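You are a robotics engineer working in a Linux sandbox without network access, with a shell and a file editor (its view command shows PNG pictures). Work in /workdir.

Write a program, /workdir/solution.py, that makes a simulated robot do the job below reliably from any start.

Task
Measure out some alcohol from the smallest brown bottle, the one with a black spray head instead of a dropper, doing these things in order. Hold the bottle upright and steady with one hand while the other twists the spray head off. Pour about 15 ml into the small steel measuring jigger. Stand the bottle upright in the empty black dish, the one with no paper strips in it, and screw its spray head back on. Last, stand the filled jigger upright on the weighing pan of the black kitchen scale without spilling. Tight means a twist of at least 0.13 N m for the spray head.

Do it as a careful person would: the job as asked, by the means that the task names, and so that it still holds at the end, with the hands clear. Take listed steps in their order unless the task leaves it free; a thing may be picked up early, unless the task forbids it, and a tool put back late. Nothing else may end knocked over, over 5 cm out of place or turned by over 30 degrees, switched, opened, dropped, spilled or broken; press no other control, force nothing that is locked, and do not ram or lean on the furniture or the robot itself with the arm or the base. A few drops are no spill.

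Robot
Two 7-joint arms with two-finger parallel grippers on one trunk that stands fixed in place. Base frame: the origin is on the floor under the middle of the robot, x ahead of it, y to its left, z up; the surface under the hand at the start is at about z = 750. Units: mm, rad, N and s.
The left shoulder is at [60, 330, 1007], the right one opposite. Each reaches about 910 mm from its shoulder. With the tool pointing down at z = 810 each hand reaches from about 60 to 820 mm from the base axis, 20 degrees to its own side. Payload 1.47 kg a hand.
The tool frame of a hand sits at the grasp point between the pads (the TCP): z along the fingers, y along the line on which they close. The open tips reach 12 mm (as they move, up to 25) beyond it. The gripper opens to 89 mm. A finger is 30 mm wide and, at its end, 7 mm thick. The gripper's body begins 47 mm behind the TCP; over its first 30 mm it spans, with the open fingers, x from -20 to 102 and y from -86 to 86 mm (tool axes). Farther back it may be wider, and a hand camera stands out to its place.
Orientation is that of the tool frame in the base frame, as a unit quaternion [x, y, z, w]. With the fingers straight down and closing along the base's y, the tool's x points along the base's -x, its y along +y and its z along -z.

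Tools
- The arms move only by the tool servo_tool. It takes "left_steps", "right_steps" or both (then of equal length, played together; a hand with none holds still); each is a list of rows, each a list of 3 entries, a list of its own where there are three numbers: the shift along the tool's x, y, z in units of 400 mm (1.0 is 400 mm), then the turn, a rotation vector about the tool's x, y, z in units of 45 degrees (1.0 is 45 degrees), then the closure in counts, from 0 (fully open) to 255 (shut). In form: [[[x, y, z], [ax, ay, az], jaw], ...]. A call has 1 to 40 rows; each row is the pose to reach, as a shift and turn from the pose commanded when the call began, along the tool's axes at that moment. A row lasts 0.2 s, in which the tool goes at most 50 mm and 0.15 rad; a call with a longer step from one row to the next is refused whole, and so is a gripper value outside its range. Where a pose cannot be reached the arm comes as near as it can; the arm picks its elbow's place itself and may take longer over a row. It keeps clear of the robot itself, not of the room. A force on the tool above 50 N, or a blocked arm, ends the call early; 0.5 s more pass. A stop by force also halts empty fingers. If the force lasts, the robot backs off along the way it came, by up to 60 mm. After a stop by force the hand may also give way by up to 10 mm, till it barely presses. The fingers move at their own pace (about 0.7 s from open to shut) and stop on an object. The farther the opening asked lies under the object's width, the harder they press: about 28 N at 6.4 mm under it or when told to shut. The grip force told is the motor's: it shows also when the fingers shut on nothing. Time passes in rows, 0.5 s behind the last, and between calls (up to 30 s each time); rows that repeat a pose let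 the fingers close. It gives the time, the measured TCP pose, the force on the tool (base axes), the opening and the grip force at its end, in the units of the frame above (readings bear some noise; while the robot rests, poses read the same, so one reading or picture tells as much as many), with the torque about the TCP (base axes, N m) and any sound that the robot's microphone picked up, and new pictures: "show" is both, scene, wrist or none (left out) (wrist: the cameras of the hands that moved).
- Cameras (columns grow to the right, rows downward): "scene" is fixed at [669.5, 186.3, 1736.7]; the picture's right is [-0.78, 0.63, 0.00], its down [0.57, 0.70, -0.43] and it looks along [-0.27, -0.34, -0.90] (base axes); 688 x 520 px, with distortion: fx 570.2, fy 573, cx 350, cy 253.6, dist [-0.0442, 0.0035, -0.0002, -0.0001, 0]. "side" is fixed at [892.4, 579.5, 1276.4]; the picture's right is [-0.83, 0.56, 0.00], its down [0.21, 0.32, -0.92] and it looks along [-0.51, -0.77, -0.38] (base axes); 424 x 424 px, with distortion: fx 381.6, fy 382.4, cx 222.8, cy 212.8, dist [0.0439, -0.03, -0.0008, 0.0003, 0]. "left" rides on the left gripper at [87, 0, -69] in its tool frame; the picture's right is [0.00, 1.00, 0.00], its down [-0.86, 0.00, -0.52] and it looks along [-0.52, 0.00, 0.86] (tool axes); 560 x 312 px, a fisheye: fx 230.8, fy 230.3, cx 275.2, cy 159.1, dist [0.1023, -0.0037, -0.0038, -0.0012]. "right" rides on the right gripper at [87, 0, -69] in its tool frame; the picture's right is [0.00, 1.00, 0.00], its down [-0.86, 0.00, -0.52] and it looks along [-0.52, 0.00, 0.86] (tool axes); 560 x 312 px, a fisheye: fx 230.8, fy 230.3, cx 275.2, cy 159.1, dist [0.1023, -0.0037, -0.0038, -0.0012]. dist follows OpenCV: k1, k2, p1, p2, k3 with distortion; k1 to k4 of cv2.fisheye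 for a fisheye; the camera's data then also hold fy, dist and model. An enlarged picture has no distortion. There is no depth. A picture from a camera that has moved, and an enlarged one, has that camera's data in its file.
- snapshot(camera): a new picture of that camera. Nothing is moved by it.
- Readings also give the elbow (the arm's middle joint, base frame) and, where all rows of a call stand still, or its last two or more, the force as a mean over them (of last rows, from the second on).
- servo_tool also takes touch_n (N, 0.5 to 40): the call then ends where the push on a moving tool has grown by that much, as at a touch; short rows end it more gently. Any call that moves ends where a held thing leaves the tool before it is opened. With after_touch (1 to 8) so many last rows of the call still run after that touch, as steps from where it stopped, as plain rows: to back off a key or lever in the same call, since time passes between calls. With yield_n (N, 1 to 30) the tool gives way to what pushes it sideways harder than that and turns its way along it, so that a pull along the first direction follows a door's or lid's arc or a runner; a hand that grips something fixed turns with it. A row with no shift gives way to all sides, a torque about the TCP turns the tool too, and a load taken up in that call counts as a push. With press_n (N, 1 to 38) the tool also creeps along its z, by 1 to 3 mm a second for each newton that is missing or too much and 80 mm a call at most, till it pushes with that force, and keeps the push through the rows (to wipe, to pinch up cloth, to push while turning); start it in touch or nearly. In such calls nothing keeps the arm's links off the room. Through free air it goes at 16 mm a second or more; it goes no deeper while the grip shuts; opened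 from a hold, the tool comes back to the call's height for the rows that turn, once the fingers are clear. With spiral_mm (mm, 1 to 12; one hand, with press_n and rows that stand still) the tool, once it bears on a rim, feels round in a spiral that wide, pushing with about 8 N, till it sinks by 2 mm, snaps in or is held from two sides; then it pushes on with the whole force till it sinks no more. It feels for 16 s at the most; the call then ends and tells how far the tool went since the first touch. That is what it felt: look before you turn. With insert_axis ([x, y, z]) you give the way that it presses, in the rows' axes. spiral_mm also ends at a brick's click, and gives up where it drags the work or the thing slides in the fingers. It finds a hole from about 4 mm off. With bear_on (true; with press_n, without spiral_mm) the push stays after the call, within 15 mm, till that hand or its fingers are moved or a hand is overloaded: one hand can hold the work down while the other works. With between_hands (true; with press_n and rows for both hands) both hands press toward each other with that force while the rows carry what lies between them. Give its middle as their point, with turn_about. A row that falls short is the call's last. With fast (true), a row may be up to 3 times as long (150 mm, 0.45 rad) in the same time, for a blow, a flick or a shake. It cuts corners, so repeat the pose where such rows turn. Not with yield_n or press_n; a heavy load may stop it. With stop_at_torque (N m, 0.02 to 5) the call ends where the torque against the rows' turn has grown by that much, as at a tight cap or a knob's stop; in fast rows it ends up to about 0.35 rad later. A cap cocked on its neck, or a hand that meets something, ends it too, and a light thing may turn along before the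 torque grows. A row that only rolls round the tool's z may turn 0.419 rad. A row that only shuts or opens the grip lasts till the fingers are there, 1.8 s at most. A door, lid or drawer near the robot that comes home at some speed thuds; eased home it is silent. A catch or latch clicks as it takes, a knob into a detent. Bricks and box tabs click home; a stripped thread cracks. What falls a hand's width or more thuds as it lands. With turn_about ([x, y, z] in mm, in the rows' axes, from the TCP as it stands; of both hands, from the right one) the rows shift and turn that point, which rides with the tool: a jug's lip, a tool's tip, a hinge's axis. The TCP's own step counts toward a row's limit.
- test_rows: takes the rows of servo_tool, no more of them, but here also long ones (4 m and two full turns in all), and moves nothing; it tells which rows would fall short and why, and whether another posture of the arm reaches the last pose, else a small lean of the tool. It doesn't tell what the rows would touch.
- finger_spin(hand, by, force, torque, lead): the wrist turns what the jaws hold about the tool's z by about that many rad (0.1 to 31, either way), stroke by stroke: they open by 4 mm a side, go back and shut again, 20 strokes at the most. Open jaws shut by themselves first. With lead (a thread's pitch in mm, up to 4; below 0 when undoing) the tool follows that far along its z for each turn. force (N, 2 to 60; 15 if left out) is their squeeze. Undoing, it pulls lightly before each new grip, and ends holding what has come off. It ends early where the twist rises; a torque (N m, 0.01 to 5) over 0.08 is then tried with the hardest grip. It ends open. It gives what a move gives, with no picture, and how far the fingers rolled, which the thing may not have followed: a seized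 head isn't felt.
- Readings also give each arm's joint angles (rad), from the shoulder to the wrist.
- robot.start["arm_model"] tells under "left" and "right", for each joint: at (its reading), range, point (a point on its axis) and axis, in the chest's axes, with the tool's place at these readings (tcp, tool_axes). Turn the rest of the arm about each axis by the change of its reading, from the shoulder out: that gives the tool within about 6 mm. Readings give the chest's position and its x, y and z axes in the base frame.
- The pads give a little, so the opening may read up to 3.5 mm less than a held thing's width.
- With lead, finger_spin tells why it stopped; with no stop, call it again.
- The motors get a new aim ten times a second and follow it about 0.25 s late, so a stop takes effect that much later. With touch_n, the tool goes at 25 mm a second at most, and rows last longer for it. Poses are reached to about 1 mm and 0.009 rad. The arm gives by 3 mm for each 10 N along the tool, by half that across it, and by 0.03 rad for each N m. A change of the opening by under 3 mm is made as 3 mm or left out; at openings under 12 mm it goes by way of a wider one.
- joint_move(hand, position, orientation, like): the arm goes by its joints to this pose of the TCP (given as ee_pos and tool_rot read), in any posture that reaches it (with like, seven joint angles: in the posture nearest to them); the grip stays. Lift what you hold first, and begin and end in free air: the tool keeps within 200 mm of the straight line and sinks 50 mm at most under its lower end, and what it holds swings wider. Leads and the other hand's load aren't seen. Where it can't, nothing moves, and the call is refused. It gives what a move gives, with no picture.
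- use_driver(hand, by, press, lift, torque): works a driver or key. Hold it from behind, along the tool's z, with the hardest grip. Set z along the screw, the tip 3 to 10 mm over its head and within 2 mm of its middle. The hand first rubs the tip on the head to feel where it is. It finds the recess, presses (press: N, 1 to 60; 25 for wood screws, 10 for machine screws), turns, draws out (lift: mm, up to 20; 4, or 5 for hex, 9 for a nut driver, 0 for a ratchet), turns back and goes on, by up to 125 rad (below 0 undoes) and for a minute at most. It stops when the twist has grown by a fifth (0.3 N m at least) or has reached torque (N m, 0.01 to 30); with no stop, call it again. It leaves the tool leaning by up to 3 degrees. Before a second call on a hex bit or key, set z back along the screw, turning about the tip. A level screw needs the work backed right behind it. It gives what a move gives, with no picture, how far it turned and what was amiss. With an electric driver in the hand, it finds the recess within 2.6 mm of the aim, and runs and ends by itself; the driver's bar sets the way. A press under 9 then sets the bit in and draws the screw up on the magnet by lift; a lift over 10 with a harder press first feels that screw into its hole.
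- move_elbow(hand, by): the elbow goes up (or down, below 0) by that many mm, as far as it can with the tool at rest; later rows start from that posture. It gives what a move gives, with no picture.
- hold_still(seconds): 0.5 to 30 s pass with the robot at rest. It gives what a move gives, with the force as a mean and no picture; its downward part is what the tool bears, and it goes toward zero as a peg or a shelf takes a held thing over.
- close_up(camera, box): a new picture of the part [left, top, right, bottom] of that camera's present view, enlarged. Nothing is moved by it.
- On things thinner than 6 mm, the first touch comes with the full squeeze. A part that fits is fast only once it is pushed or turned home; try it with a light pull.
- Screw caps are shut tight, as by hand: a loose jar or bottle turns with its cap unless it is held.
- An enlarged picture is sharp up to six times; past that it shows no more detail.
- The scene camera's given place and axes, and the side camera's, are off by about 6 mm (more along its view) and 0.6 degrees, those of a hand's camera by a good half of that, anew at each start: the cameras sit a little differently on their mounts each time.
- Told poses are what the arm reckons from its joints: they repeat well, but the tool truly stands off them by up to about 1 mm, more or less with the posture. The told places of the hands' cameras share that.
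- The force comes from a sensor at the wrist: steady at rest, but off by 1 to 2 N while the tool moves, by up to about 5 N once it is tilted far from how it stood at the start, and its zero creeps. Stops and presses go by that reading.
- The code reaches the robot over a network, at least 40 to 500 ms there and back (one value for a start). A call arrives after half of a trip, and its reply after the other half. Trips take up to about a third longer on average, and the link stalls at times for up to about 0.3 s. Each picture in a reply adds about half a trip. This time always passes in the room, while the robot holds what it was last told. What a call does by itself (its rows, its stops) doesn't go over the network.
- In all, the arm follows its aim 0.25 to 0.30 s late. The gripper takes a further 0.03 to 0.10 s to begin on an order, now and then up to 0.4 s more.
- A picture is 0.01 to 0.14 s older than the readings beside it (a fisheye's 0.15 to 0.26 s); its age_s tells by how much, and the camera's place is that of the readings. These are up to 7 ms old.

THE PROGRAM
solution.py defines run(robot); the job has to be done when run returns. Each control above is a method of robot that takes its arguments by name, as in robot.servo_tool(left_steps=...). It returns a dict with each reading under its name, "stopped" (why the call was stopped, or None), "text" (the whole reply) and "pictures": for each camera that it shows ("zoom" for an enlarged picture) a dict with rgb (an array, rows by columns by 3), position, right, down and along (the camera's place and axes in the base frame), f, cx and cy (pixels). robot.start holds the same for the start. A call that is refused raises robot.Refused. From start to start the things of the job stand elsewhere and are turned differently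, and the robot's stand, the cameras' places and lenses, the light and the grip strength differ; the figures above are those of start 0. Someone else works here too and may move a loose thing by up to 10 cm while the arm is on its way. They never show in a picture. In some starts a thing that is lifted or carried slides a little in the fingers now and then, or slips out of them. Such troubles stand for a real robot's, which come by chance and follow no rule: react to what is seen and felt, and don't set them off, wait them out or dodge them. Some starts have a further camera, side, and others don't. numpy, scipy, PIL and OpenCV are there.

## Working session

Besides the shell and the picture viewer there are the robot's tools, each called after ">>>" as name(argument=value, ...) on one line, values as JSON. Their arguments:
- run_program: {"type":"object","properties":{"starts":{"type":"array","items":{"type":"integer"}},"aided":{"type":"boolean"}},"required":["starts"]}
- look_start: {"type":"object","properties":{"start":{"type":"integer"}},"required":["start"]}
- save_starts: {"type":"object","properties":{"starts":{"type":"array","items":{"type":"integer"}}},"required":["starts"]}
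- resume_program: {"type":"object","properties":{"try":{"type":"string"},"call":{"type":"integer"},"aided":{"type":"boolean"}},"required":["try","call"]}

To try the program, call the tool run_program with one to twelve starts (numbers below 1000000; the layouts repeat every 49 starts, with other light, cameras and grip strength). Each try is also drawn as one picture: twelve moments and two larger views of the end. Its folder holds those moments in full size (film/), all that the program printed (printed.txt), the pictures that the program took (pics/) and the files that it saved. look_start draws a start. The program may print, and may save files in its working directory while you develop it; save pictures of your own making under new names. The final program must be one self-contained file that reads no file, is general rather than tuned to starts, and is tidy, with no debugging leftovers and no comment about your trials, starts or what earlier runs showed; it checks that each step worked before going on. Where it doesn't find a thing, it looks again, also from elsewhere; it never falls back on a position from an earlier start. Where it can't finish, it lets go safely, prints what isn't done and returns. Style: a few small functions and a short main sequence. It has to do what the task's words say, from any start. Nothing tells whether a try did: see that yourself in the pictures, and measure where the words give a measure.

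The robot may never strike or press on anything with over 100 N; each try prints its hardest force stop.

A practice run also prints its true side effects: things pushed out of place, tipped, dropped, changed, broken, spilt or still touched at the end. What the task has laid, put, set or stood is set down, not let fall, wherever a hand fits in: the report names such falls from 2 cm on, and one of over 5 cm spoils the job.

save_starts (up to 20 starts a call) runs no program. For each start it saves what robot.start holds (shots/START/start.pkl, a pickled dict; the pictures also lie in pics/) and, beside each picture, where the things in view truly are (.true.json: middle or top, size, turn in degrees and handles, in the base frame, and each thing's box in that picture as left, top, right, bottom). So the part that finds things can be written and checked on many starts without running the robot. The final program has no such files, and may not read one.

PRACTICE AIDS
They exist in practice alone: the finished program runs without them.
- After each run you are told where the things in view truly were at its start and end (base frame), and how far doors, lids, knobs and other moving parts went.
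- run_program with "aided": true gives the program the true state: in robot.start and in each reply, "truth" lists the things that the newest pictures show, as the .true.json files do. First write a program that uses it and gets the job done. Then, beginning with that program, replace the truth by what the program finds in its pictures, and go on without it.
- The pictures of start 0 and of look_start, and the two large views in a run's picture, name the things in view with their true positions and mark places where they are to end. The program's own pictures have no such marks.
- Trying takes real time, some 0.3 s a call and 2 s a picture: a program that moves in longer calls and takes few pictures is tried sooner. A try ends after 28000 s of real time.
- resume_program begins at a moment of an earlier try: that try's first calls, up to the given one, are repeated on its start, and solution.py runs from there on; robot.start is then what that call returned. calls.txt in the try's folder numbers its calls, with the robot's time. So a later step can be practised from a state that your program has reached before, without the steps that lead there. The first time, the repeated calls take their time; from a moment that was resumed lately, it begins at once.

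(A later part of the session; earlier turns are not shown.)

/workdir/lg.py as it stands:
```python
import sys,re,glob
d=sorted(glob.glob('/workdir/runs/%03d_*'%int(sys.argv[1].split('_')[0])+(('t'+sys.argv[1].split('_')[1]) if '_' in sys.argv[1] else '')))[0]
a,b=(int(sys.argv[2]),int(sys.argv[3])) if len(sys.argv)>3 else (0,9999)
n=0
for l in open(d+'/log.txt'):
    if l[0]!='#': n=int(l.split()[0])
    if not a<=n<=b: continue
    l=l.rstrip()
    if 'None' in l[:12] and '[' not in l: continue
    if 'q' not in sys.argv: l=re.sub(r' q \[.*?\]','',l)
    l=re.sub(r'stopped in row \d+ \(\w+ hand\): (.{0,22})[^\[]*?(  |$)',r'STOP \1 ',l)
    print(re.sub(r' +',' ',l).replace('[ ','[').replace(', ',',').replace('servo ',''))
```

```bash
cd /workdir && cat src/c_vision.py src/e_scene.py
```

```text
# ---------------------------------------------------------------- seeing

GREY, BLUE, SALMON = np.array([[1 / 3] * 3, [0, 0, 1], [4, -3.5, 0]])


class View:
    """A picture together with the camera that took it."""

    def __init__(self, picture, shift=0):
        self.picture, self.rgb = picture, picture['rgb'].astype(np.float32)
        self.eye = np.array(picture['position']) + shift
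        self.axes = np.array([picture['right'], picture['down'], picture['along']])

    def project(self, points):
        lens = self.picture
        x, y, z = np.moveaxis((points - self.eye) @ self.axes.T, -1, 0)
        off = np.hypot(x, y) + 1e-9
        angle = np.minimum(np.arctan2(off, z), 1.5)
        fisheye = lens.get('model') == 'fisheye'
        scale = (angle * np.polyval([*lens['dist'][::-1], 1], angle ** 2) if fisheye else np.tan(angle)) / off
        return lens['cy'] + lens.get('fy', lens['f']) * scale * y, lens['cx'] + lens['f'] * scale * x

    def sample(self, image, points):
        """The image's values where the points appear; NaN outside the picture."""
        return ndimage.map_coordinates(image, self.project(points), order=1, cval=np.nan)

    def contrast(self, points, normals, gap, tint):
        """From -1 to 1: how much more of the tint there is `gap` mm along each normal than against it."""
        rays = points - self.eye
        far = np.linalg.norm(rays, axis=-1, keepdims=True)
        seen = (normals ** 2).sum(-1, keepdims=True) - ((normals * rays).sum(-1, keepdims=True) / far) ** 2
        across = gap * normals / np.sqrt(np.maximum(seen, 0.1))
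        blur = max(0.5, 0.4 * gap * self.picture['f'] / np.median(far))
        tone = np.log(cv2.GaussianBlur(self.rgb, (0, 0), blur) + 20) @ tint
        return np.tanh((self.sample(tone, points + across) - self.sample(tone, points - across)) / 0.6)


def round_outline(walls, rims):
    """Outline of a round thing, as points and outward normals for given places and a given eye.

    Walls are (z, r, z, r, samples). Rims are (z, r, from, to, samples), in degrees from the side that faces
    an eye above them.
    """
    z, r, slope = np.vstack([np.c_[np.linspace((z0, r0), (z1, r1), 2 * n + 1)[1::2], [(r1 - r0) / (z1 - z0)] * n]
                             for z0, r0, z1, r1, n in walls] + [np.zeros((0, 3))]).T
    rim_z, rim_r, rim_angle = np.vstack([np.linspace((h, size, a0), (h, size, a1), n)
                                         for h, size, a0, a1, n in rims] + [np.zeros((0, 3))]).T

    def outline(places, eye):
        x, y, height = (eye - places[:, :3]).T[..., None]
        graze = np.degrees(np.arccos(np.clip((r + slope * (height - z)) / np.hypot(x, y), -1, 1)))
        angles = np.hstack([graze, -graze, rim_angle + 180 * (height < rim_z)])
        out = pointing(np.degrees(np.arctan2(y, x)) + angles, 0)
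        points = places[:, None, :3] + out * np.r_[r, r, rim_r][:, None] + UP * np.r_[z, z, rim_z][:, None]
        return points, out - UP * np.r_[slope, slope, 0.5 * np.cos(np.radians(rim_angle))][:, None]
    return outline


def fallen(outline, radius, middle):
    """Outline of a round thing on its side, its top toward the yaw; its place is `middle` mm along it."""
    def on_side(places, eye):
        axes = frame(np.c_[places, np.zeros(len(places))])
        foot = places[:, None, :3] + UP * radius - middle * axes[:, None, :, 2]
        points, normals = outline(0 * places, ((eye - foot) @ axes)[:, 0])
        return foot + points @ axes.transpose(0, 2, 1), normals @ axes.transpose(0, 2, 1)
    return on_side


def scale_outline(places, eye):
    side, along = np.repeat([0, 90, 180, 270], 5), np.tile(np.linspace(-0.8, 0.8, 5), 4)[:, None]
    out, reach = pointing(places[:, 3:] + side, 0), np.where(side % 180, 85, 110)[:, None]
    points = places[:, None, :3] + out * reach + np.cross(UP, out) * along * (195 - reach)
    points[..., 2] += np.where(((eye - points) * out).sum(-1) > 0, 4, 18)
    return points, out


def finger_outline(tool):
    """Outline of the wide open fingertips of a hand with these axes."""
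    edges = [((-14.3, 44.7, -24), (-14.3, 44.7, 6), (0, -1, 0)), ((-10, 44.3, 9.8), (12, 44.3, 9.8), (0, -1, 0)),
             ((15.7, 47, 9.3), (15.7, 50.5, 9.3), (0, 0, 1)), ((15.7, 51.2, -6), (15.7, 51.2, 8), (0, 1, 0))]
    finger = np.vstack([np.linspace((start, out), (end, out), 5) for start, end, out in edges])
    points, normals = (np.vstack([finger, finger * [1, -1, 1]]) @ tool.T).transpose(1, 0, 2)
    return lambda places, eye: (places[:, None, :3] + points, normals)


def against(outline, tint=BLUE):
    """The pattern of a thing with this outline that has less of the tint than what lies round it."""
    return lambda view, places, gap: view.contrast(*outline(places, view.eye), gap, tint)


def fallen_jigger(view, places, gap):
    """The steel mirrors the table, but for a grey band on top; its very edge may be lighter or darker."""
    def outline(part):
        walls = [(0, 19.7 * part, 32, 12.5 * part, 3), (32, 12.5 * part, 85, 19.7 * part, 5)]
        return fallen(round_outline(walls, [(0, 19.7, -50, 50, 3), (85, 19.7, 130, 230, 3)]), 19.7, 36)

    band, edge = against(outline(0.72), SALMON), against(outline(1), 2 * BLUE)
    return np.hstack([band(view, places, max(gap, 2)), abs(edge(view, places, gap))])


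def fallen_head(view, places, gap):
    """Black where its shadow is only dark, and with the white dip tube behind it."""
    head = against(fallen(HEAD, 10.5, 76), (SALMON + BLUE) / 2)
    tube = against(fallen(round_outline([(36, 2, 62, 2, 3)], []), 10, 76), -BLUE)
    return np.hstack([head(view, places, gap), tube(view, places, 2)])


BOTTLE = round_outline([(3, 18.6, 56, 18.6, 5), (70, 11, 82, 11, 1), (94, 6.9, 110, 6.9, 2)],
                       [(1, 18, -60, 60, 5), (112.5, 6.7, 130, 230, 3), (57, 18, 105, 125, 2), (57, 18, 235, 255, 2)])
JIGGER = round_outline([(0, 19.7, 32, 12.5, 1), (32, 12.5, 70, 17.6, 1)],
                       [(0, 19.7, -40, 40, 3), (85, 19.3, 0, 330, 12)])
HEAD = round_outline([(66, 10.7, 82, 10.7, 3), (94, 6.9, 112, 6.9, 3)],
                     [(66, 10.7, -50, 50, 3), (112.5, 6.7, 140, 220, 2)])
DISH = round_outline([(5, 49, 30, 51.5, 1)], [(30, 51.5, 90, 270, 9), (2, 48, -50, 50, 5)])
DISH_RIM = against(round_outline([], [(28, 53.5, 60, 300, 13), (2, 48, -50, 50, 3)]), SALMON)
NECK = against(round_outline([], [(80, 9, 105, 255, 21)]), GREY)
RIM, WHOLE_RIM = (against(round_outline([], [(85, 19.0, -arc, arc, 24)])) for arc in (130, 165))
# a thing's size, its pattern from afar and from near by, the steps of the search, how far either way
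# the search turns it from afar and from near by, and the match that proves it
Shape = namedtuple('Shape', 'radius height rough fine steps turns proof')
SHAPE = {'bottle': Shape(19, 110, against(BOTTLE), against(BOTTLE), (4, 2, 0.8), (0, 0), 0.4),
         'jigger': Shape(20, 85, against(JIGGER), RIM, (4, 0.7, 0.3), (0, 0), 0.46),
         'dish': Shape(53, 30, against(DISH), DISH_RIM, (6, 3, 1.2), (0, 0), 0.35),
         'scale': Shape(140, 18, *[against(scale_outline, SALMON)] * 2, (12, 6, 2.4), (90, 18), 0.52),
         'fallen bottle': Shape(70, 37, *[against(fallen(BOTTLE, 18.3, 40))] * 2, (6, 3, 1.2), (180, 180), 0.45),
         'fallen jigger': Shape(52, 40, fallen_jigger, fallen_jigger, (6, 3, 1.2), (180, 180), 0.57),
         'fallen head': Shape(40, 22, against(fallen(HEAD, 10.5, 76)), fallen_head, (4, 2, 0.8), (180, 180), 0.48)}


def grid(middle, reach, step):
    spans = [np.arange(-(size // step), size // step + 1) * step for size in reach]
    return middle + np.stack(np.meshgrid(*spans, indexing='ij'), -1)


def match(pattern, views, places, step):
    """How well a thing with this pattern explains the pictures (1 at best), for each place of a grid."""
    scores = []
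    for part in np.array_split(places.reshape(-1, places.shape[-1]), 1 + places.size // 40000):
        marks = [pattern(view, part, max(0.8 * step, 0.5)) for view in views]
        scores.append(np.nansum(marks, (0, 2)) / np.maximum(np.isfinite(marks).sum((0, 2)), marks[0].shape[1]))
    return np.concatenate(scores).reshape(places.shape[:-1])


def fit(pattern, view, place, reach, steps):
    """Search round a place on ever finer grids; gives the best match and its place."""
    for step in steps:
        places = grid(place, reach, step).reshape(-1, len(place))
        scores = match(pattern, [view], places, step)
        place, reach = places[scores.argmax()], np.sign(reach) * 2 * step
    return scores.max(), place


def strips(views, dish):
    """The share of a dish's inside that is white in every view; a highlight shows in only some."""
    inside = grid(np.zeros(3), [42, 42, 0], 3).reshape(-1, 3)
    inside = dish[:3] + inside[np.linalg.norm(inside, axis=1) < 42] + 20 * UP
    greys = [view.sample(view.rgb.min(2), inside) for view in views]
    return min([np.mean(grey > 130) for grey in greys if np.isfinite(grey).all()], default=1)


def candidates(kind, views, middle, reach):
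    """Match, kind and place of the likeliest few places for a thing round about the middle."""
    shape = SHAPE[kind]
    places = grid(np.array([*middle[:2], TABLE, 0]), [*reach, 0, shape.turns[0]], shape.steps[0])
    scores = match(shape.rough, views, places, shape.steps[0])
    around = ndimage.maximum_filter(scores.max(3, keepdims=True), 40 // shape.steps[0] + 5)
    peaks = (scores == around) & (scores > 0.75 * shape.proof)
    best = np.argsort(-scores[peaks])[:6]
    note('rough', kind, *[(score, place[[0, 1, 3]]) for score, place in zip(scores[peaks][best], places[peaks][best])], pictures=views)
    return [(scores[peaks][number] / shape.proof, kind, places[peaks][number]) for number in best]


def cup_radius(height):
    return 11.7 + (height - 30) * 7.5 / 55


def measure(arm, jigger):
    """Millilitres in the jigger: its rim tells where it is, the far edge of the grey surface how full."""
    view = arm.zoom(jigger[:3] + UP * 75, 36)
    _, place = fit(WHOLE_RIM, view, jigger[:3], [5, 5, 5], [0.7, 0.3])
    levels = np.arange(30, 75, 0.5)
    edges = [round_outline([], [(z, cup_radius(z), 125, 235, 23)])(place[None], view.eye) for z in levels]
    marks = -view.contrast(*np.concatenate(edges, 1), 0.5, GREY).mean(1)
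    level = levels[marks.argmax()]
    note('level', _, place, level, marks.max(), pictures=[view])
    floor, top = cup_radius(32.5), cup_radius(level)
    return np.pi / 3 * max(level - 32.5, 0) * (floor ** 2 + floor * top + top ** 2) / 1000


# ---------------------------------------------------------------- the table and what stands on it

class Scene:
    CELL = 10
    CELLS = grid(np.array([600, 0, TABLE]), [400, 600, 0], CELL)[:, :, 0]
    LOOKOUTS = [(450, 190, 1100, 0, 75), (540, 190, 1030, 0, 35), (640, 150, 990, -15, 30), (380, 300, 1050, -40, 55)]

    def __init__(self, robot):
        readings = dict(robot.start)
        self.arms = [Arm(robot, 'left', readings), Arm(robot, 'right', readings)]
        self.places, (self.bare, self.foreign) = {}, np.zeros((2, *self.CELLS.shape[:2]))

    def other(self, arm):
        return self.arms[arm is self.arms[0]]

    def confirm(self, arm, kind, place, proof):
        """Look for a thing about a place in an enlarged picture, and note where it is."""
        shape = SHAPE[kind]
        view = arm.zoom(place[:3] + UP * shape.height / 2, shape.radius + 55)
        score, seen = fit(shape.fine, view, place, [30, 30, 0, shape.turns[1]], shape.steps[1:])
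        note('fine', kind, score, seen, pictures=[view])
        there = score > (proof if distance(seen, place) < 15 else shape.proof)
        if there:
            self.places[kind] = seen
        return there

    def sight(self, arm, kind):
        """Tells whether a thing is about where it was; for that, less proof will do."""
        return self.confirm(arm, kind, self.places[kind], 0.7 * SHAPE[kind].proof)

    def spot(self, arms, kinds, views, middle, reach):
        """Tells whether a thing of these kinds is at one of the places where the views seem to show it."""
        found = [candidate for kind in kinds for candidate in candidates(kind, views, middle, reach)]
        for _, kind, place in sorted(found, key=lambda candidate: -candidate[0]):
            taken = any(distance(place, other) < other[2] for other in self.obstacles(kind))
            if taken or self.at(self.foreign, place[None, :3])[0] or kind == 'dish' and strips(views, place) > 0.03:
                continue
            if self.confirm(min(arms, key=lambda arm: distance(arm.pose(), place)), kind, place, SHAPE[kind].proof):
                return True
        return False

    def survey(self):
        """Find the things of the job, the bare parts of the table and those where other dark things stand."""
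        missing, seen = ['scale', 'dish', 'bottle', 'jigger'], []
        for pose in self.LOOKOUTS:
            for arm in self.arms:
                arm.travel(arm.mirrored(pose))
            seen += [arm.look() for arm in self.arms]
            note('lookout', pictures=seen[-2:])
            for kind in list(missing):
                plain = pose[4] < 70 or SHAPE[kind].height < 50  # a slender thing cannot be told from straight above
                if plain and self.spot(self.arms, [kind], seen[-2:], (600, 0), (400, 550)):
                    missing.remove(kind)
            if len(seen) > 2 and not missing:
                return self.chart(seen)
        raise Failed(f'cannot find the {missing[0]}')

    def chart(self, views):
        """Note which cells show the table's colour, taken to be the commonest, and which are dark in every view."""
        colour = np.log([np.dstack([view.sample(plane, self.CELLS) for plane in cv2.split(view.rgb + 10)])
                         for view in views])
        hue, light = colour - colour.mean(3, keepdims=True), colour.mean(3)
        lit = light > np.nanmedian(light, (1, 2), keepdims=True) - 0.6
        usual = np.array([np.median(hues[cells], 0) for hues, cells in zip(hue, lit)])[:, None, None]
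        self.bare[:] = (lit & (np.linalg.norm(hue - usual, axis=3) < 0.17)).any(0)
        dark = np.isfinite(light).any(0) & ~lit.any(0)
        self.foreign[:] = ndimage.binary_erosion(ndimage.binary_dilation(dark, iterations=5), iterations=4)
        for kind, place in self.places.items():
            self.foreign[np.linalg.norm(self.CELLS - place[:3], axis=2) < SHAPE[kind].radius + 25] = 0

    def search(self, arm, kind, last):
        """Find a thing again, standing or lying, at its last place or ever farther from it."""
        name = kind.split()[-1]
        self.places.pop(kind, None)
        for middle in sorted(grid(last[:2], [150, 300], 150).reshape(-1, 2), key=lambda point: distance(point, last)):
            views = [view for aside in (-70, 70) if (view := arm.overlook(middle + [0, aside]))]
            if views and self.spot([arm], SHAPE.keys() & {name, 'fallen ' + name}, views, middle, (170, 170)):
                return
        raise Failed(f'cannot find the {name} again')

    def at(self, chart, points):
        return ndimage.map_coordinates(chart, np.moveaxis(points - self.CELLS[0, 0], -1, 0)[:2] / self.CELL, order=0)

    def obstacles(self, but):
        """Upright cylinders (x, y, radius, top) for the known things but one."""
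        found = []
        for kind, place in self.places.items():
            radius, height = SHAPE[kind][:2]
            if kind == 'scale':
                ahead, aside = pointing(place[3] + np.array([0, 90]), 0)[:, :2]
                found += [(*place[:2] + a * ahead + b * aside, 48, TABLE + height)
                          for a in (-72, 0, 72) for b in (-47, 47)]
            elif kind != but:
                found.append((*place[:2], radius, place[2] + height))
        return found

    def clutter(self, place, headings):
        """The share of the table that is not bare under a hand that comes in along each heading."""
        back, aside = grid(np.array([-130, 0]), [120, 60], 20).reshape(-1, 2).T[..., None, None]
        under = place[:3] + back * pointing(headings, 0) + aside * pointing(headings + 90, 0)
        return 1 - self.at(self.bare, under).mean(0)

    def stand(self, onto):
        """Where the foot of a thing goes that is stood in the dish, on the scale's pan or at a given place."""
        if not isinstance(onto, str):
            return onto
        place = self.places[onto]
        return place + [0, 0, 5, 0] if onto == 'dish' else place + [*(15 * pointing(place[3], 0) + 18 * UP), 0]

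    def free_spots(self, kind=None):
        """Roomy bare places in easy reach of both hands, the best first. The thing named is not in its own way."""
        room = self.CELL * ndimage.distance_transform_edt(ndimage.binary_closing(self.bare))
        for x, y, radius, _ in self.obstacles(kind):
            room = np.minimum(room, np.linalg.norm(self.CELLS[..., :2] - [x, y], axis=2) - radius - 25)
        merit = np.minimum(room, 85) - 0.15 * np.linalg.norm(self.CELLS[..., :2] - [500, -50], axis=2)
        spots = []
        for _ in range(6):
            spots.append(np.r_[self.CELLS.reshape(-1, 3)[merit.argmax()], 0])
            merit[np.linalg.norm(self.CELLS - spots[-1][:3], axis=2) < 60] = -np.inf
        return spots


def distance(place, other):
    return np.hypot(place[0] - other[0], place[1] - other[1])
```

```bash
cd /workdir; python lg.py 79_92 | tail -32 | cut -c1-260; cat st.py
```

```text
190 307.6 l [272.4 -42.3 841.7 13.8 14.9] F [0.5 -1.3 -0.3] Tz 0.21 w 37.3 bottle[282,-40,799,0,-12]
191 313.1 l [272.8 -42.3 797.6 13.8 14.9] F [0. -1.3 1.1] Tz 0.23 w 37.3 STOP the force on the tool bottle[283,-40,755,1,-12]
192 314.3 l [272.8 -42.3 797.6 13.8 14.9] F [0.3 -1.5 0.6] Tz 0.23 w 54.0 bottle[283,-41,755,0,-12]
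193 315.2 l [273.5 -41.4 797.3 14. 15.3] F [0.2 -1.2 0.7] Tz 0.2 w 54.0
194 316.4 l [272.7 -41.8 797. 13.9 15. ] F [0.5 -1.6 0.5] Tz 0.21 w 37.3 bottle[283,-40,755,0,-12]
# neck bottle 0.91 [281.4 -39.7 755. 0. ] [280.2 -40.2 755. 0. ] | true [283,-40,755,0,-12] v53
196 318.9 r joint [360.8 -280. 1049.2 13.8 90.1] F [-0.2 -0.2 -0.3] Tz 0.01 w 22.0 bottle[283,-39,755,0,-12] head[361,-280,967,0,-3]
197 None r test_ right hand would fall short: row 1,2,3,4,5 (row 1: the arm would meet the other arm; short by 8.0 mm and 0.0 rad; no clear posture reaches the last pose from here; it does with the tool turned by [0.262,0.07,0.0] rad about the base axes)
198 320.5 r joint [360.6 -279.9 1048.9 13.9 89.9] F [-0.1 -0.1 0. ] Tz 0.01 w 22.0 bottle[283,-40,755,0,-12] head[361,-280,966,0,-3]
199 None r test_ right hand would fall short: row 1,2,3,4,5 (row 1: the arm would meet the other arm; short by 8.0 mm and 0.0 rad; no clear posture reaches the last pose from here; it does with the tool turned by [0.262,0.07,0.0] rad about the base axes)
200 322.0 r joint [360.5 -279.2 1048.9 14. 90. ] F [-0.2 0.1 0. ] Tz 0.0 w 22.0 head[361,-279,967,0,-3]
201 None r test_ right hand would fall short: row 1,2,3,4,5 (row 1: the arm would meet the other arm; short by 7.0 mm and 0.0 rad; no clear posture reaches the last pose from here; it does with the tool turned by [0.262,0.07,0.0] rad about the base axes)
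202 324.2 r joint [360.4 -279.7 1049. 14.1 90. ] F [0.1 0. 0.2] Tz 0.01 w 22.0 head[361,-280,967,0,-3]
203 None r test_ right hand would fall short: row 1,2,3,4,5 (row 1: the arm would meet the other arm; short by 7.0 mm and 0.0 rad; no clear posture reaches the last pose from here; it does with the tool turned by [0.262,0.052,0.0] rad about the base axes)
# refused joint_move [360.7 -279.8 1049. ] [-1.4 1.3 2.4 2.2 -0.8 1.9 0.9] it found no way there; nothing moved
# refused joint_move [353.1 -237.6 1023.4] [0.2 -0. 0.8 2.2 -0.8 1.9 0.9] it found no way there; nothing moved
204 326.3 r joint [318.8 -286.1 1167.5 -16.5 58.2] F [-0.1 0.2 0.1] Tz 0.02 w 22.0 bottle[283,-39,755,0,-12] head[334,-315,1104,51,-8]
# refused joint_move [353.1 -237.6 1023.4] [0.2 -0. 0.8 2.2 -0.8 1.9 0.9] it found no way there; nothing moved
# FAILED the right arm finds no way
205 328.8 r joint [440.3 -519.9 1100.5 39.9 65.1] F [0.1 0.1 0.3] Tz 0.01 w 22.0 bottle[283,-40,755,0,-12] head[454,-508,1020,25,21]
206 335.4 r [439.5 -519.3 980.3 39.8 65.2] F [0.3 -0.2 0.1] Tz 0.03 w 22.0 head[453,-507,900,25,21]
207 342.0 r [440.8 -519.5 861.7 39.9 65. ] F [0. -0.3 0.2] Tz 0.01 w 22.0 head[455,-508,782,25,21]
208 344.9 r [440.8 -519.3 823.6 39.8 65. ] F [0.3 0.2 0.8] Tz 0.01 w 22.0 STOP the force on the tool bottle[283,-39,755,0,-12] head[454,-507,744,25,21]
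209 346.0 r [440.3 -520.1 823.7 39.8 65. ] F [0. 0. 0.1] Tz 0.0 w 59.9 head[447,-512,749,93,-86]
210 348.8 r [441.1 -519.8 1009.9 40. 65.1] F [0.1 -0.1 0. ] Tz 0.01 w 59.9 bottle[283,-40,755,0,-12]
211 350.2 r [441. -519.9 1009.8 40. 65.1] F [-0.1 -0.2 -0.1] Tz 0.0 w 88.7
212 351.2 r joint [440.1 -520.2 1100.6 39.8 64.9] F [0.4 0. 0.4] Tz 0.01 w 88.7 bottle[283,-39,755,0,-12]
213 352.2 l [272.5 -41.6 797.1 13.9 15. ] F [-0.2 -1.3 0.7] Tz 0.23 w 37.3 STOP the force on the tool 
214 353.4 l [272.5 -41.7 797. 13.8 14.7] F [0.2 -1.3 0.2] Tz 0.2 w 59.9
215 356.9 l [273.6 -41. 1010.1 14. 15.5] F [0.1 -1.3 0.1] Tz 0.19 w 59.9
216 358.1 l [273.6 -41.1 1010. 14. 15.5] F [0.1 -1.4 0.2] Tz 0.2 w 88.7
217 362.8 l joint [439.6 520.6 1100.3 -39.9 64.9] F [0.7 -1.1 1.3] Tz 0.03 w 88.7
import glob,re,sys
rows=[]
for d in sorted(glob.glob('runs/0[6-9]*_start*')):
    n=int(d[5:8])
    if n not in map(int,sys.argv[1:]): continue
    try: L=open(d+'/log.txt').read().splitlines()
    except OSError: continue
    for i,l in enumerate(L):
        if l.startswith('# neck'):
            hold=[x for x in L[:i] if ' servo ' in x][-1]
            side=hold.split()[2]; pose=[float(v) for v in re.search(r'\[(.*?)\]',hold).group(1).split()]
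            q=re.search(r'q \[(.*?)\]',hold).group(1)
            ref=j=t=0; q2=''
            for x in L[i+1:]:
                if x.startswith('# refused'): ref+=1
                elif ' joint ' in x: j+=1; q2=re.search(r'q \[(.*?)\]',x).group(1)
                elif 'test_' in x: t+=1
                elif ' servo ' in x or 'FAILED' in x: break
            s=1 if side=='l' else -1
            rows.append((pose[3]*s,f"{d[5:].replace('_start','_'):8} {side} x{pose[0]:4.0f} y{pose[1]*s:5.0f} h{pose[3]*s:5.0f} ref{ref:2} j{j} t{t} {'FAIL' if 'FAILED' in x else ''} | {' '.join(q.split())} | {' '.join(q2.split())}"))
            break
for _,r in sorted(rows): print(r)
```

```bash
cd /workdir && cat fj4.py; cat ev.py; cat ed.py; nproc
```

```text
exec(open('pv.py').read().split("if __name__")[0])
from scipy.optimize import minimize
pos,neg,rough=pickle.load(open('fj3.pkl','rb')); del pos[5]
def walls(part): return fallen(round_outline([(0,19.7*part,32,12.5*part,3),(32,12.5*part,85,19.7*part,5)],[]),19.7,36)
ENDS=fallen(round_outline([],[(0,19.7,-50,50,3),(85,19.7,130,230,3)]),19.7,36)
def rings(zs,sign):
    z=np.repeat(zs,5); r=np.interp(z,[0,32,85],[19.7,12.5,19.7]); a=np.tile(np.linspace(-40,40,5),len(zs)); sg=np.repeat(sign,5)
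    def o(places,eye):
        x,y,_=(eye-places[:,:3]).T[...,None]
        return pointing(np.degrees(np.arctan2(y,x))+a,0)*r[:,None]+UP*z[:,None], UP*sg[:,None]+0*x[...,None]
    return fallen(o,19.7,36)
WAIST=rings([30.5,33.5],[-1,1]); ALONG=rings([15,48,68],[1,1,1])
F={}
for part in (0.35,0.55,0.72,1):
    for tn,t in (('grey',GREY),('salmon',SALMON)):
        F[f'w{part}{tn}']=lambda v,p,g,part=part,t=t: against(walls(part),t)(v,p,g if part==1 else max(g,2))
for tn,t in (('grey',GREY),('salmon',SALMON)): F['end'+tn]=against(ENDS,t)
F['absw']=lambda v,p,g: abs(against(walls(1),2*BLUE)(v,p,g))
F['absend']=lambda v,p,g: abs(against(ENDS,2*BLUE)(v,p,g))
F['waist']=lambda v,p,g: against(WAIST,GREY)(v,p,1.5)
F['along']=lambda v,p,g: abs(against(ALONG,2*GREY)(v,p,5))
F['alongs']=lambda v,p,g: abs(against(ALONG,SALMON)(v,p,5))
def feats(views,places,step): return np.stack([match(f,views,places,step) for f in F.values()],-1)
def wrong(places,true): return (np.linalg.norm(places[...,:2]-true[:2],axis=-1)>14)|(abs((places[...,3]-true[3]+180)%360-180)>25)
rng=np.random.default_rng(0); sets=[]
def add(name,views,middle,reach,step,true):
    pl=grid(np.array([*middle[:2],TABLE,0]),[reach,reach,0,180],step).reshape(-1,4)
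    if len(pl)>60000 or True:
        X=feats(views,pl,step).astype(np.float32)
    if true is None: bad=np.ones(len(pl),bool); good=~bad
    else:
        d=np.linalg.norm(pl[:,:2]-true[:2],axis=1); a=abs((pl[:,3]-true[3]+180)%360-180)
        good=(d<step+1)&(a<step+3); bad=wrong(pl,true) if step<6 else d>35
    sets.append((name,step,X[good],X[bad][:: 1]))
if __name__=='__main__':
    for n,p,true in rough:
        if n<'077' and rng.random()<0.6: continue
        vs=[View(*q) for q in p]
        for v in vs: v.rgb=v.rgb[:200]
        add(n,vs,true[:2]+rng.uniform(-40,40,2),130,6,true)
    for key,n,p,true in pos:
        if n<'077' and rng.random()<0.7: continue
        add(n,[View(*p[0])],true[:2]+rng.uniform(-8,8,2),24,3,true)
    for n,p,pl in neg:
        if rng.random()<0.5: add(n,[View(*p[0])],pl,24,3,None)
    pickle.dump((list(F),sets),open('/tmp/fj4.pkl','wb'))
"""events of a run: python ev.py 44 ; also sheets the displays to v/d.png"""
import sys,re,glob,cv2,numpy as np
ims=[]
for d in sorted(glob.glob('/workdir/runs/%03d_*'%int(sys.argv[1])),key=lambda d:int(d.split('start')[1])):
    L=open(d+'/log.txt').read().splitlines(); ev=[]; n=0; pours=[]; turned=''
    for l in L:
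        if l[0]!='#':
            n=l.split()[0]
            if 'held thing left' in l: ev.append(f'{n}:LOSS')
            if 'heard' in l: ev.append(f'{n}:heard')
            if 'stopped in' in l and re.search('50 N|block|short',l): ev.append(f'{n}:'+l.split('stopped in')[1][:50])
        elif l.startswith('# pour'): pours.append(l.split()[2:])
        elif l.startswith('# turned'): turned=l.split()[2]
        elif l.startswith('# slid'):
            z=float(l.split(']')[0].split()[-1]); ev.append(f'slid({l.split()[2]},{z})')
        elif l.startswith(('# final','# FAILED')): ev.append(l[2:].split('|')[0])
        elif l.startswith('# rough') and int(n)>24: ev.append(f'{n}:search '+l.split('(')[0].split('|')[0][8:].strip())
    print(d.split('start')[1],'|',' '.join(ev),'| pour',pours[-1][0] if pours else '',[round(float(p[1]),1) for p in pours[-4:]],'turned',turned)
    im=cv2.imread(d+'/display.png')
    if im is not None:
        im=cv2.resize(im,(250,250),interpolation=cv2.INTER_AREA); cv2.putText(im,d.split('start')[1],(4,20),0,0.7,(255,255,0),2); ims.append(im)
if ims:
    ims+=[ims[0]*0]*(-len(ims)%6); cv2.imwrite('/workdir/v/d.png',np.vstack([np.hstack(ims[i:i+6]) for i in range(0,len(ims),6)]))
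def sub(path, old, new):
    path = '/workdir/src/' + path
    s = open(path).read()
    assert s.count(old) == 1, (path, old[:50], s.count(old))
    open(path, 'w').write(s.replace(old, new))
def between(path, a, b, new):
    path = '/workdir/src/' + path
    s = open(path).read()
    i, j = s.index(a), s.index(b)
    open(path, 'w').write(s[:i] + new + s[j:])
2
```

```bash
cd /workdir && python st.py 62 64 70 75 77 79 | cut -c1-150
```

```text
075_131  l x 259 y -131 h -145 ref 0 j1 t1  | 0.5 0.8 0.3 1.9 1.1 1.3 -2.6 | 1.8 -1.5 -0.7 2.3 -0.9 2.2 -2.6
070_119  l x 278 y   42 h -144 ref 0 j1 t1  | 0.2 0.6 0.1 2.2 0.9 1.5 -2.8 | 1.8 -1.2 -0.8 2.2 -0.8 1.9 -2.6
075_136  l x 249 y -111 h -143 ref 7 j4 t1  | 0.3 0.7 0.4 2. 1.1 1.2 -2.6 | -1.3 -0.4 1. 2. -2.8 -1.4 -1.
079_93   l x 258 y  -74 h -143 ref 0 j1 t1  | 0.2 0.7 0.5 2.1 1. 1.2 -2.6 | 1.9 -1.5 -0.7 2.3 -0.9 2.1 -2.6
075_132  l x 429 y -212 h -141 ref 0 j1 t1  | 0.4 1.3 0.5 1. 0.8 1.5 -2.2 | 1.5 1. -2.2 2.1 0.8 1.7 1.6
064_110  l x 280 y  -91 h -136 ref 0 j1 t1  | 0.2 0.7 0.4 2.1 1.1 1.2 -2.6 | 1.9 -1.6 -0.7 2.2 -0.9 2.2 -2.7
075_149  l x 266 y -133 h -136 ref 0 j1 t1  | 1.1 0.8 -0.5 2. 1.5 1.6 -2.7 | 1.9 -1.6 -0.7 2.2 -0.9 2.3 -2.7
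077_45   r x 305 y   89 h -135 ref 6 j4 t1  | -0.2 0.6 0.4 2.2 0.8 1.4 -2.7 | 1.7 0.4 -1.8 1.8 -2.7 -1.4 -0.9
075_137  l x 313 y -154 h -132 ref 0 j1 t1  | 0.3 0.8 0.4 1.9 1.2 1.2 -2.6 | 2.3 0.7 -2.6 2.3 0.4 1.5 1.9
070_128  l x 461 y -261 h -132 ref 0 j1 t1  | 0.5 1.4 0.4 0.8 0.9 1.4 -2.1 | 1.4 0.9 -2.1 2. 0.7 1.7 1.5
064_117  l x 257 y -181 h -132 ref 6 j4 t1  | 0.5 0.7 0.4 2. 1.3 1.1 -2.6 | 2. 0.3 -2.3 2. -2.9 -1.3 -1.2
079_97   l x 336 y  -93 h -130 ref 0 j1 t1  | 0.3 0.7 0.2 2. 1.2 1.3 -2.6 | -0.7 -0.7 0.6 2.3 0.3 1.4 2.
064_112  r x 302 y  -10 h -128 ref 7 j2 t1  | -0.2 0.7 0.6 2.3 1. 1.1 -2.7 | 2.3 0.8 -2.4 2.3 0.5 1.6 1.9
079_96   l x 260 y -150 h -128 ref 5 j4 t1  | -1.9 -0.7 2.6 2.1 1.7 1.6 -2.7 | -1.4 -0.4 1. 2. -2.8 -1.4 -1.4
079_89   l x 327 y -142 h -127 ref 0 j1 t1  | 0.3 0.8 0.4 1.9 1.3 1.1 -2.6 | 2.2 0.7 -2.5 2.3 0.4 1.5 1.8
079_94   r x 304 y   89 h -126 ref10 j4 t0 FAIL | -1.1 1.1 1.1 2.4 0.1 0.9 -2.2 | -0.5 0. 0.5 1.8 -2.5 -1. -0.9
075_135  r x 302 y  -14 h -120 ref 0 j1 t1  | -0.8 1.2 1.1 2.4 0.3 0.6 -2.2 | -0.7 -0.7 0.6 2.3 0.4 1.5 1.9
079_156  l x 322 y -226 h -116 ref 7 j5 t1  | 0.5 0.8 0.4 1.9 1.6 1. -2.6 | 1.7 -0.6 -1.2 1.9 2.5 -1.5 -0.5
077_48   l x 337 y  -89 h -116 ref 0 j1 t1  | 1.6 1.3 -1.2 2.2 2.2 2.2 -2.5 | -0.7 -0.6 0.6 2.3 0.3 1.4 1.8
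062_76   l x 349 y -191 h -116 ref 0 j1 t1  | 0.4 0.8 0.4 1.9 1.5 1. -2.6 | 2.2 0.7 -2.5 2.3 0.4 1.5 1.5
064_109  l x 282 y -236 h -116 ref 5 j4 t1  | 1.8 1.2 -1.1 2. 2.5 1.9 -2.3 | -1.5 -0.2 1.1 1.9 -2.9 -1.4 -1.6
064_115  l x 325 y -219 h -115 ref 6 j4 t1  | 0.8 0.7 -0. 1.9 1.8 1.2 -2.6 | -1. -0.7 0.6 2.3 0.4 1.5 1.5
064_111  l x 320 y -250 h -114 ref 7 j6 t1  | 0.5 0.8 0.4 1.8 1.7 0.9 -2.6 | 1.2 0.5 -1.8 1.9 -2.7 -1.4 -1.9
064_101  r x 393 y  214 h -110 ref 0 j1 t1  | -0.6 0.6 0.3 2.2 0.8 1.4 -2.7 | -1.4 -1.3 0.9 2. 1. 2. 1.5
079_91   l x 276 y -373 h -109 ref 0 j1 t1  | 0.5 1.2 0.8 1.5 1.6 0.4 -2.7 | -1.8 0.5 1.9 1.9 2.7 -1.4 -1.1
062_78   l x 355 y -117 h -109 ref 0 j2 t1  | 0.2 0.6 0.4 2.2 1.6 1. -2.8 | 2.3 0.8 -2.5 2.3 0.4 1.5 1.5
070_127  l x 352 y -120 h -109 ref 0 j1 t1  | 1.7 1.2 -1.1 2.2 2.4 2. -2.4 | 2.2 0.7 -2.5 2.2 0.4 1.5 1.5
075_134  l x 319 y -266 h -108 ref 4 j3 t1  | 1.8 1.3 -1.1 2. 2.6 1.7 -2.2 | -1.5 0.7 1.9 1.9 2.5 -1.5 -0.7
064_116  l x 370 y -164 h -105 ref 0 j1 t1  | 0.3 0.7 0.4 2.1 1.7 0.9 -2.8 | 2.3 0.6 -2.5 2.2 0.3 1.4 1.4
070_125  l x 348 y -192 h -104 ref 0 j1 t1  | 1.1 0.7 -0.3 2.1 2. 1.3 -2.7 | -0.9 -0.6 0.6 2.3 0.4 1.4 1.4
075_150  l x 390 y -200 h -101 ref 0 j1 t1  | 0.9 0.7 -0.1 2. 2. 1.2 -2.7 | 1.9 0.7 -2.3 2.2 0.5 1.5 1.2
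062_80   l x 388 y -188 h  -99 ref 0 j1 t1  | 0.5 0.7 0.2 2. 1.9 1. -2.8 | 2. 0.8 -2.4 2.2 0.5 1.5 1.1
062_77   l x 370 y -297 h  -98 ref 0 j1 t1  | 0. 1.6 1.4 1.8 0.8 -0.1 -2.5 | -1.6 -1. 0.9 2.2 0.7 1.7 0.7
070_129  l x 387 y -189 h  -98 ref 0 j1 t1  | 0.6 0.7 0.2 2. 2. 1. -2.8 | -1.1 -0.6 0.7 2.2 0.4 1.4 1.2
070_124  l x 343 y -387 h  -96 ref 4 j3 t1  | 1.1 1. -0. 1.4 2.2 0.8 -2.6 | -1.4 -0.7 0.8 2.2 0.5 1.5 0.9
062_75   l x 344 y -387 h  -95 ref 1 j1 t1  | 1.1 1. -0.1 1.4 2.3 0.8 -2.6 | -2.3 0.9 2.3 2.2 -0.6 1.6 1.9
062_74   l x 364 y -292 h  -90 ref 5 j3 t1  | -1.5 -1. 2.4 1.9 2.6 1.2 -2.4 | -1.2 -0.7 0.7 2.3 0.4 1.5 0.9
070_123  l x 366 y -291 h  -89 ref 5 j4 t1  | 1.6 1. -0.7 1.9 2.6 1.2 -2.4 | -1.2 -0.7 0.7 2.2 0.4 1.5 0.9
070_118  l x 406 y -257 h  -86 ref 1 j2 t1  | -1.5 -1. 2.3 1.9 2.6 1.3 -2.3 | -1.5 -0.8 0.9 2.1 0.6 1.6 0.7
062_73   l x 446 y -259 h  -85 ref 0 j1 t1  | 0.6 0.8 0.3 1.7 2.2 0.7 -2.8 | 1.5 0.9 -2.2 2.1 0.7 1.7 0.6
062_72   r x 499 y  128 h  -77 ref 0 j1 t1  | -1.1 1.1 1.2 2.4 1. 0.4 -2.6 | -1. -0.6 1. 2. 0.5 1.4 1.2
075_148  l x 465 y -339 h  -74 ref 0 j1 t1  | 1.2 1. -0.3 1.4 2.6 0.7 -2.6 | -0.8 -0.3 0.5 2.1 0.1 1.3 0.9
075_133  l x 333 y -306 h  -48 ref 0 j1 t1  | 0.8 0.8 0.5 1.9 -2.7 1. 2.6 | 1.3 -1.2 -0.9 2.2 -0.8 1.8 1.4
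062_81   l x 441 y -233 h  -24 ref 0 j1 t1  | 0.3 1.1 1. 1.9 -2.6 1.4 2.2 | -0. -0.4 -0.1 2.2 -0. 1.3 0.3
075_130  l x 442 y -234 h  -24 ref 0 j1 t1  | 0.3 1.1 1. 1.9 -2.6 1.4 2.2 | 0.2 -0.3 -0.3 2.1 -0.1 1.3 0.4
075_147  l x 416 y -166 h  -24 ref 0 j1 t1  | 0.5 0.8 0.7 2.2 -2.4 1.3 2.6 | 0.5 -0.4 -0.5 2.2 -0.2 1.4 0.6
062_79   l x 448 y -261 h  -23 ref 0 j1 t1  | 0.4 1.2 1. 1.8 -2.6 1.4 2.2 | 0.4 -0.4 -0.5 2.2 -0.2 1.4 0.4
070_122  l x 442 y -264 h  -22 ref 0 j2 t1  | 0.4 1.2 1. 1.8 -2.6 1.5 2.2 | -0.3 -0.3 0.1 2.1 0. 1.3 0.2
079_90   l x 446 y -261 h  -20 ref 0 j1 t1  | 0.4 1.2 1. 1.8 -2.6 1.5 2.2 | 0.5 -0.4 -0.6 2.1 -0.2 1.4 0.4
062_83   l x 413 y -217 h  -19 ref 0 j1 t1  | 0.3 1.2 1.1 2. -2.6 1.6 2.2 | 0.1 -0.4 -0.1 2.2 -0.1 1.4 0.3
064_113  l x 367 y -119 h  -17 ref 0 j2 t1  | 0.3 0.9 1. 2.3 -2.4 1.7 2.5 | -0.2 -0.5 0.1 2.2 0.1 1.4 0.3
064_108  l x 441 y -122 h  -16 ref 0 j1 t1  | 0.6 0.7 0.5 2.2 -2.3 1.3 2.7 | -1.6 -1.1 1. 2. 0.8 1.8 -0.5
079_154  l x 399 y -216 h  -13 ref 0 j1 t1  | 1.4 0.8 -0.1 1.9 -1.8 1. 2.7 | 1.4 -1. -0.9 2.1 -0.7 1.7 0.8
070_121  l x 493 y -122 h  -13 ref 0 j1 t1  | 0.6 0.7 0.5 2.1 -2.3 1.2 2.6 | 0.5 -0.3 -0.4 2.1 -0.1 1.3 0.3
079_155  l x 326 y  -84 h  -10 ref 0 j1 t1  | 0.5 0.8 1. 2.4 -2.1 1.8 2.7 | 1.7 -1.3 -0.8 2.2 -0.8 1.9 1.2
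062_54   l x 308 y -119 h  -10 ref 0 j1 t1  | 0.6 0.8 0.9 2.3 -2. 1.7 2.7 | -1.3 1.5 2.4 2.2 -0.9 2.2 1.4
064_114  l x 329 y  -73 h   -8 ref 0 j1 t1  | 0.4 0.9 1. 2.4 -2.1 1.8 2.7 | -0.6 -0.6 0.5 2.3 0.3 1.4 -0.1
077_152  l x 306 y -118 h   -6 ref 0 j1 t1  | 0.7 0.8 0.8 2.2 -1.9 1.7 2.7 | -0.8 -0.7 0.6 2.3 0.4 1.5 -0.3
079_92   l x 273 y  -42 h   14 ref 3 j5 t4 FAIL | 0.9 0.8 0.7 2.2 -1.5 1.8 2.9 | 0.9 -0.7 0. 2.2 -0.8 1.9 0.9
070_120  l x 360 y   -8 h   20 ref 0 j1 t1  | 1.7 0.6 -0.4 2.2 -1.2 1.2 2.7 | 0.4 -0.4 -0.1 2.2 -0.1 1.4 -0.1
```

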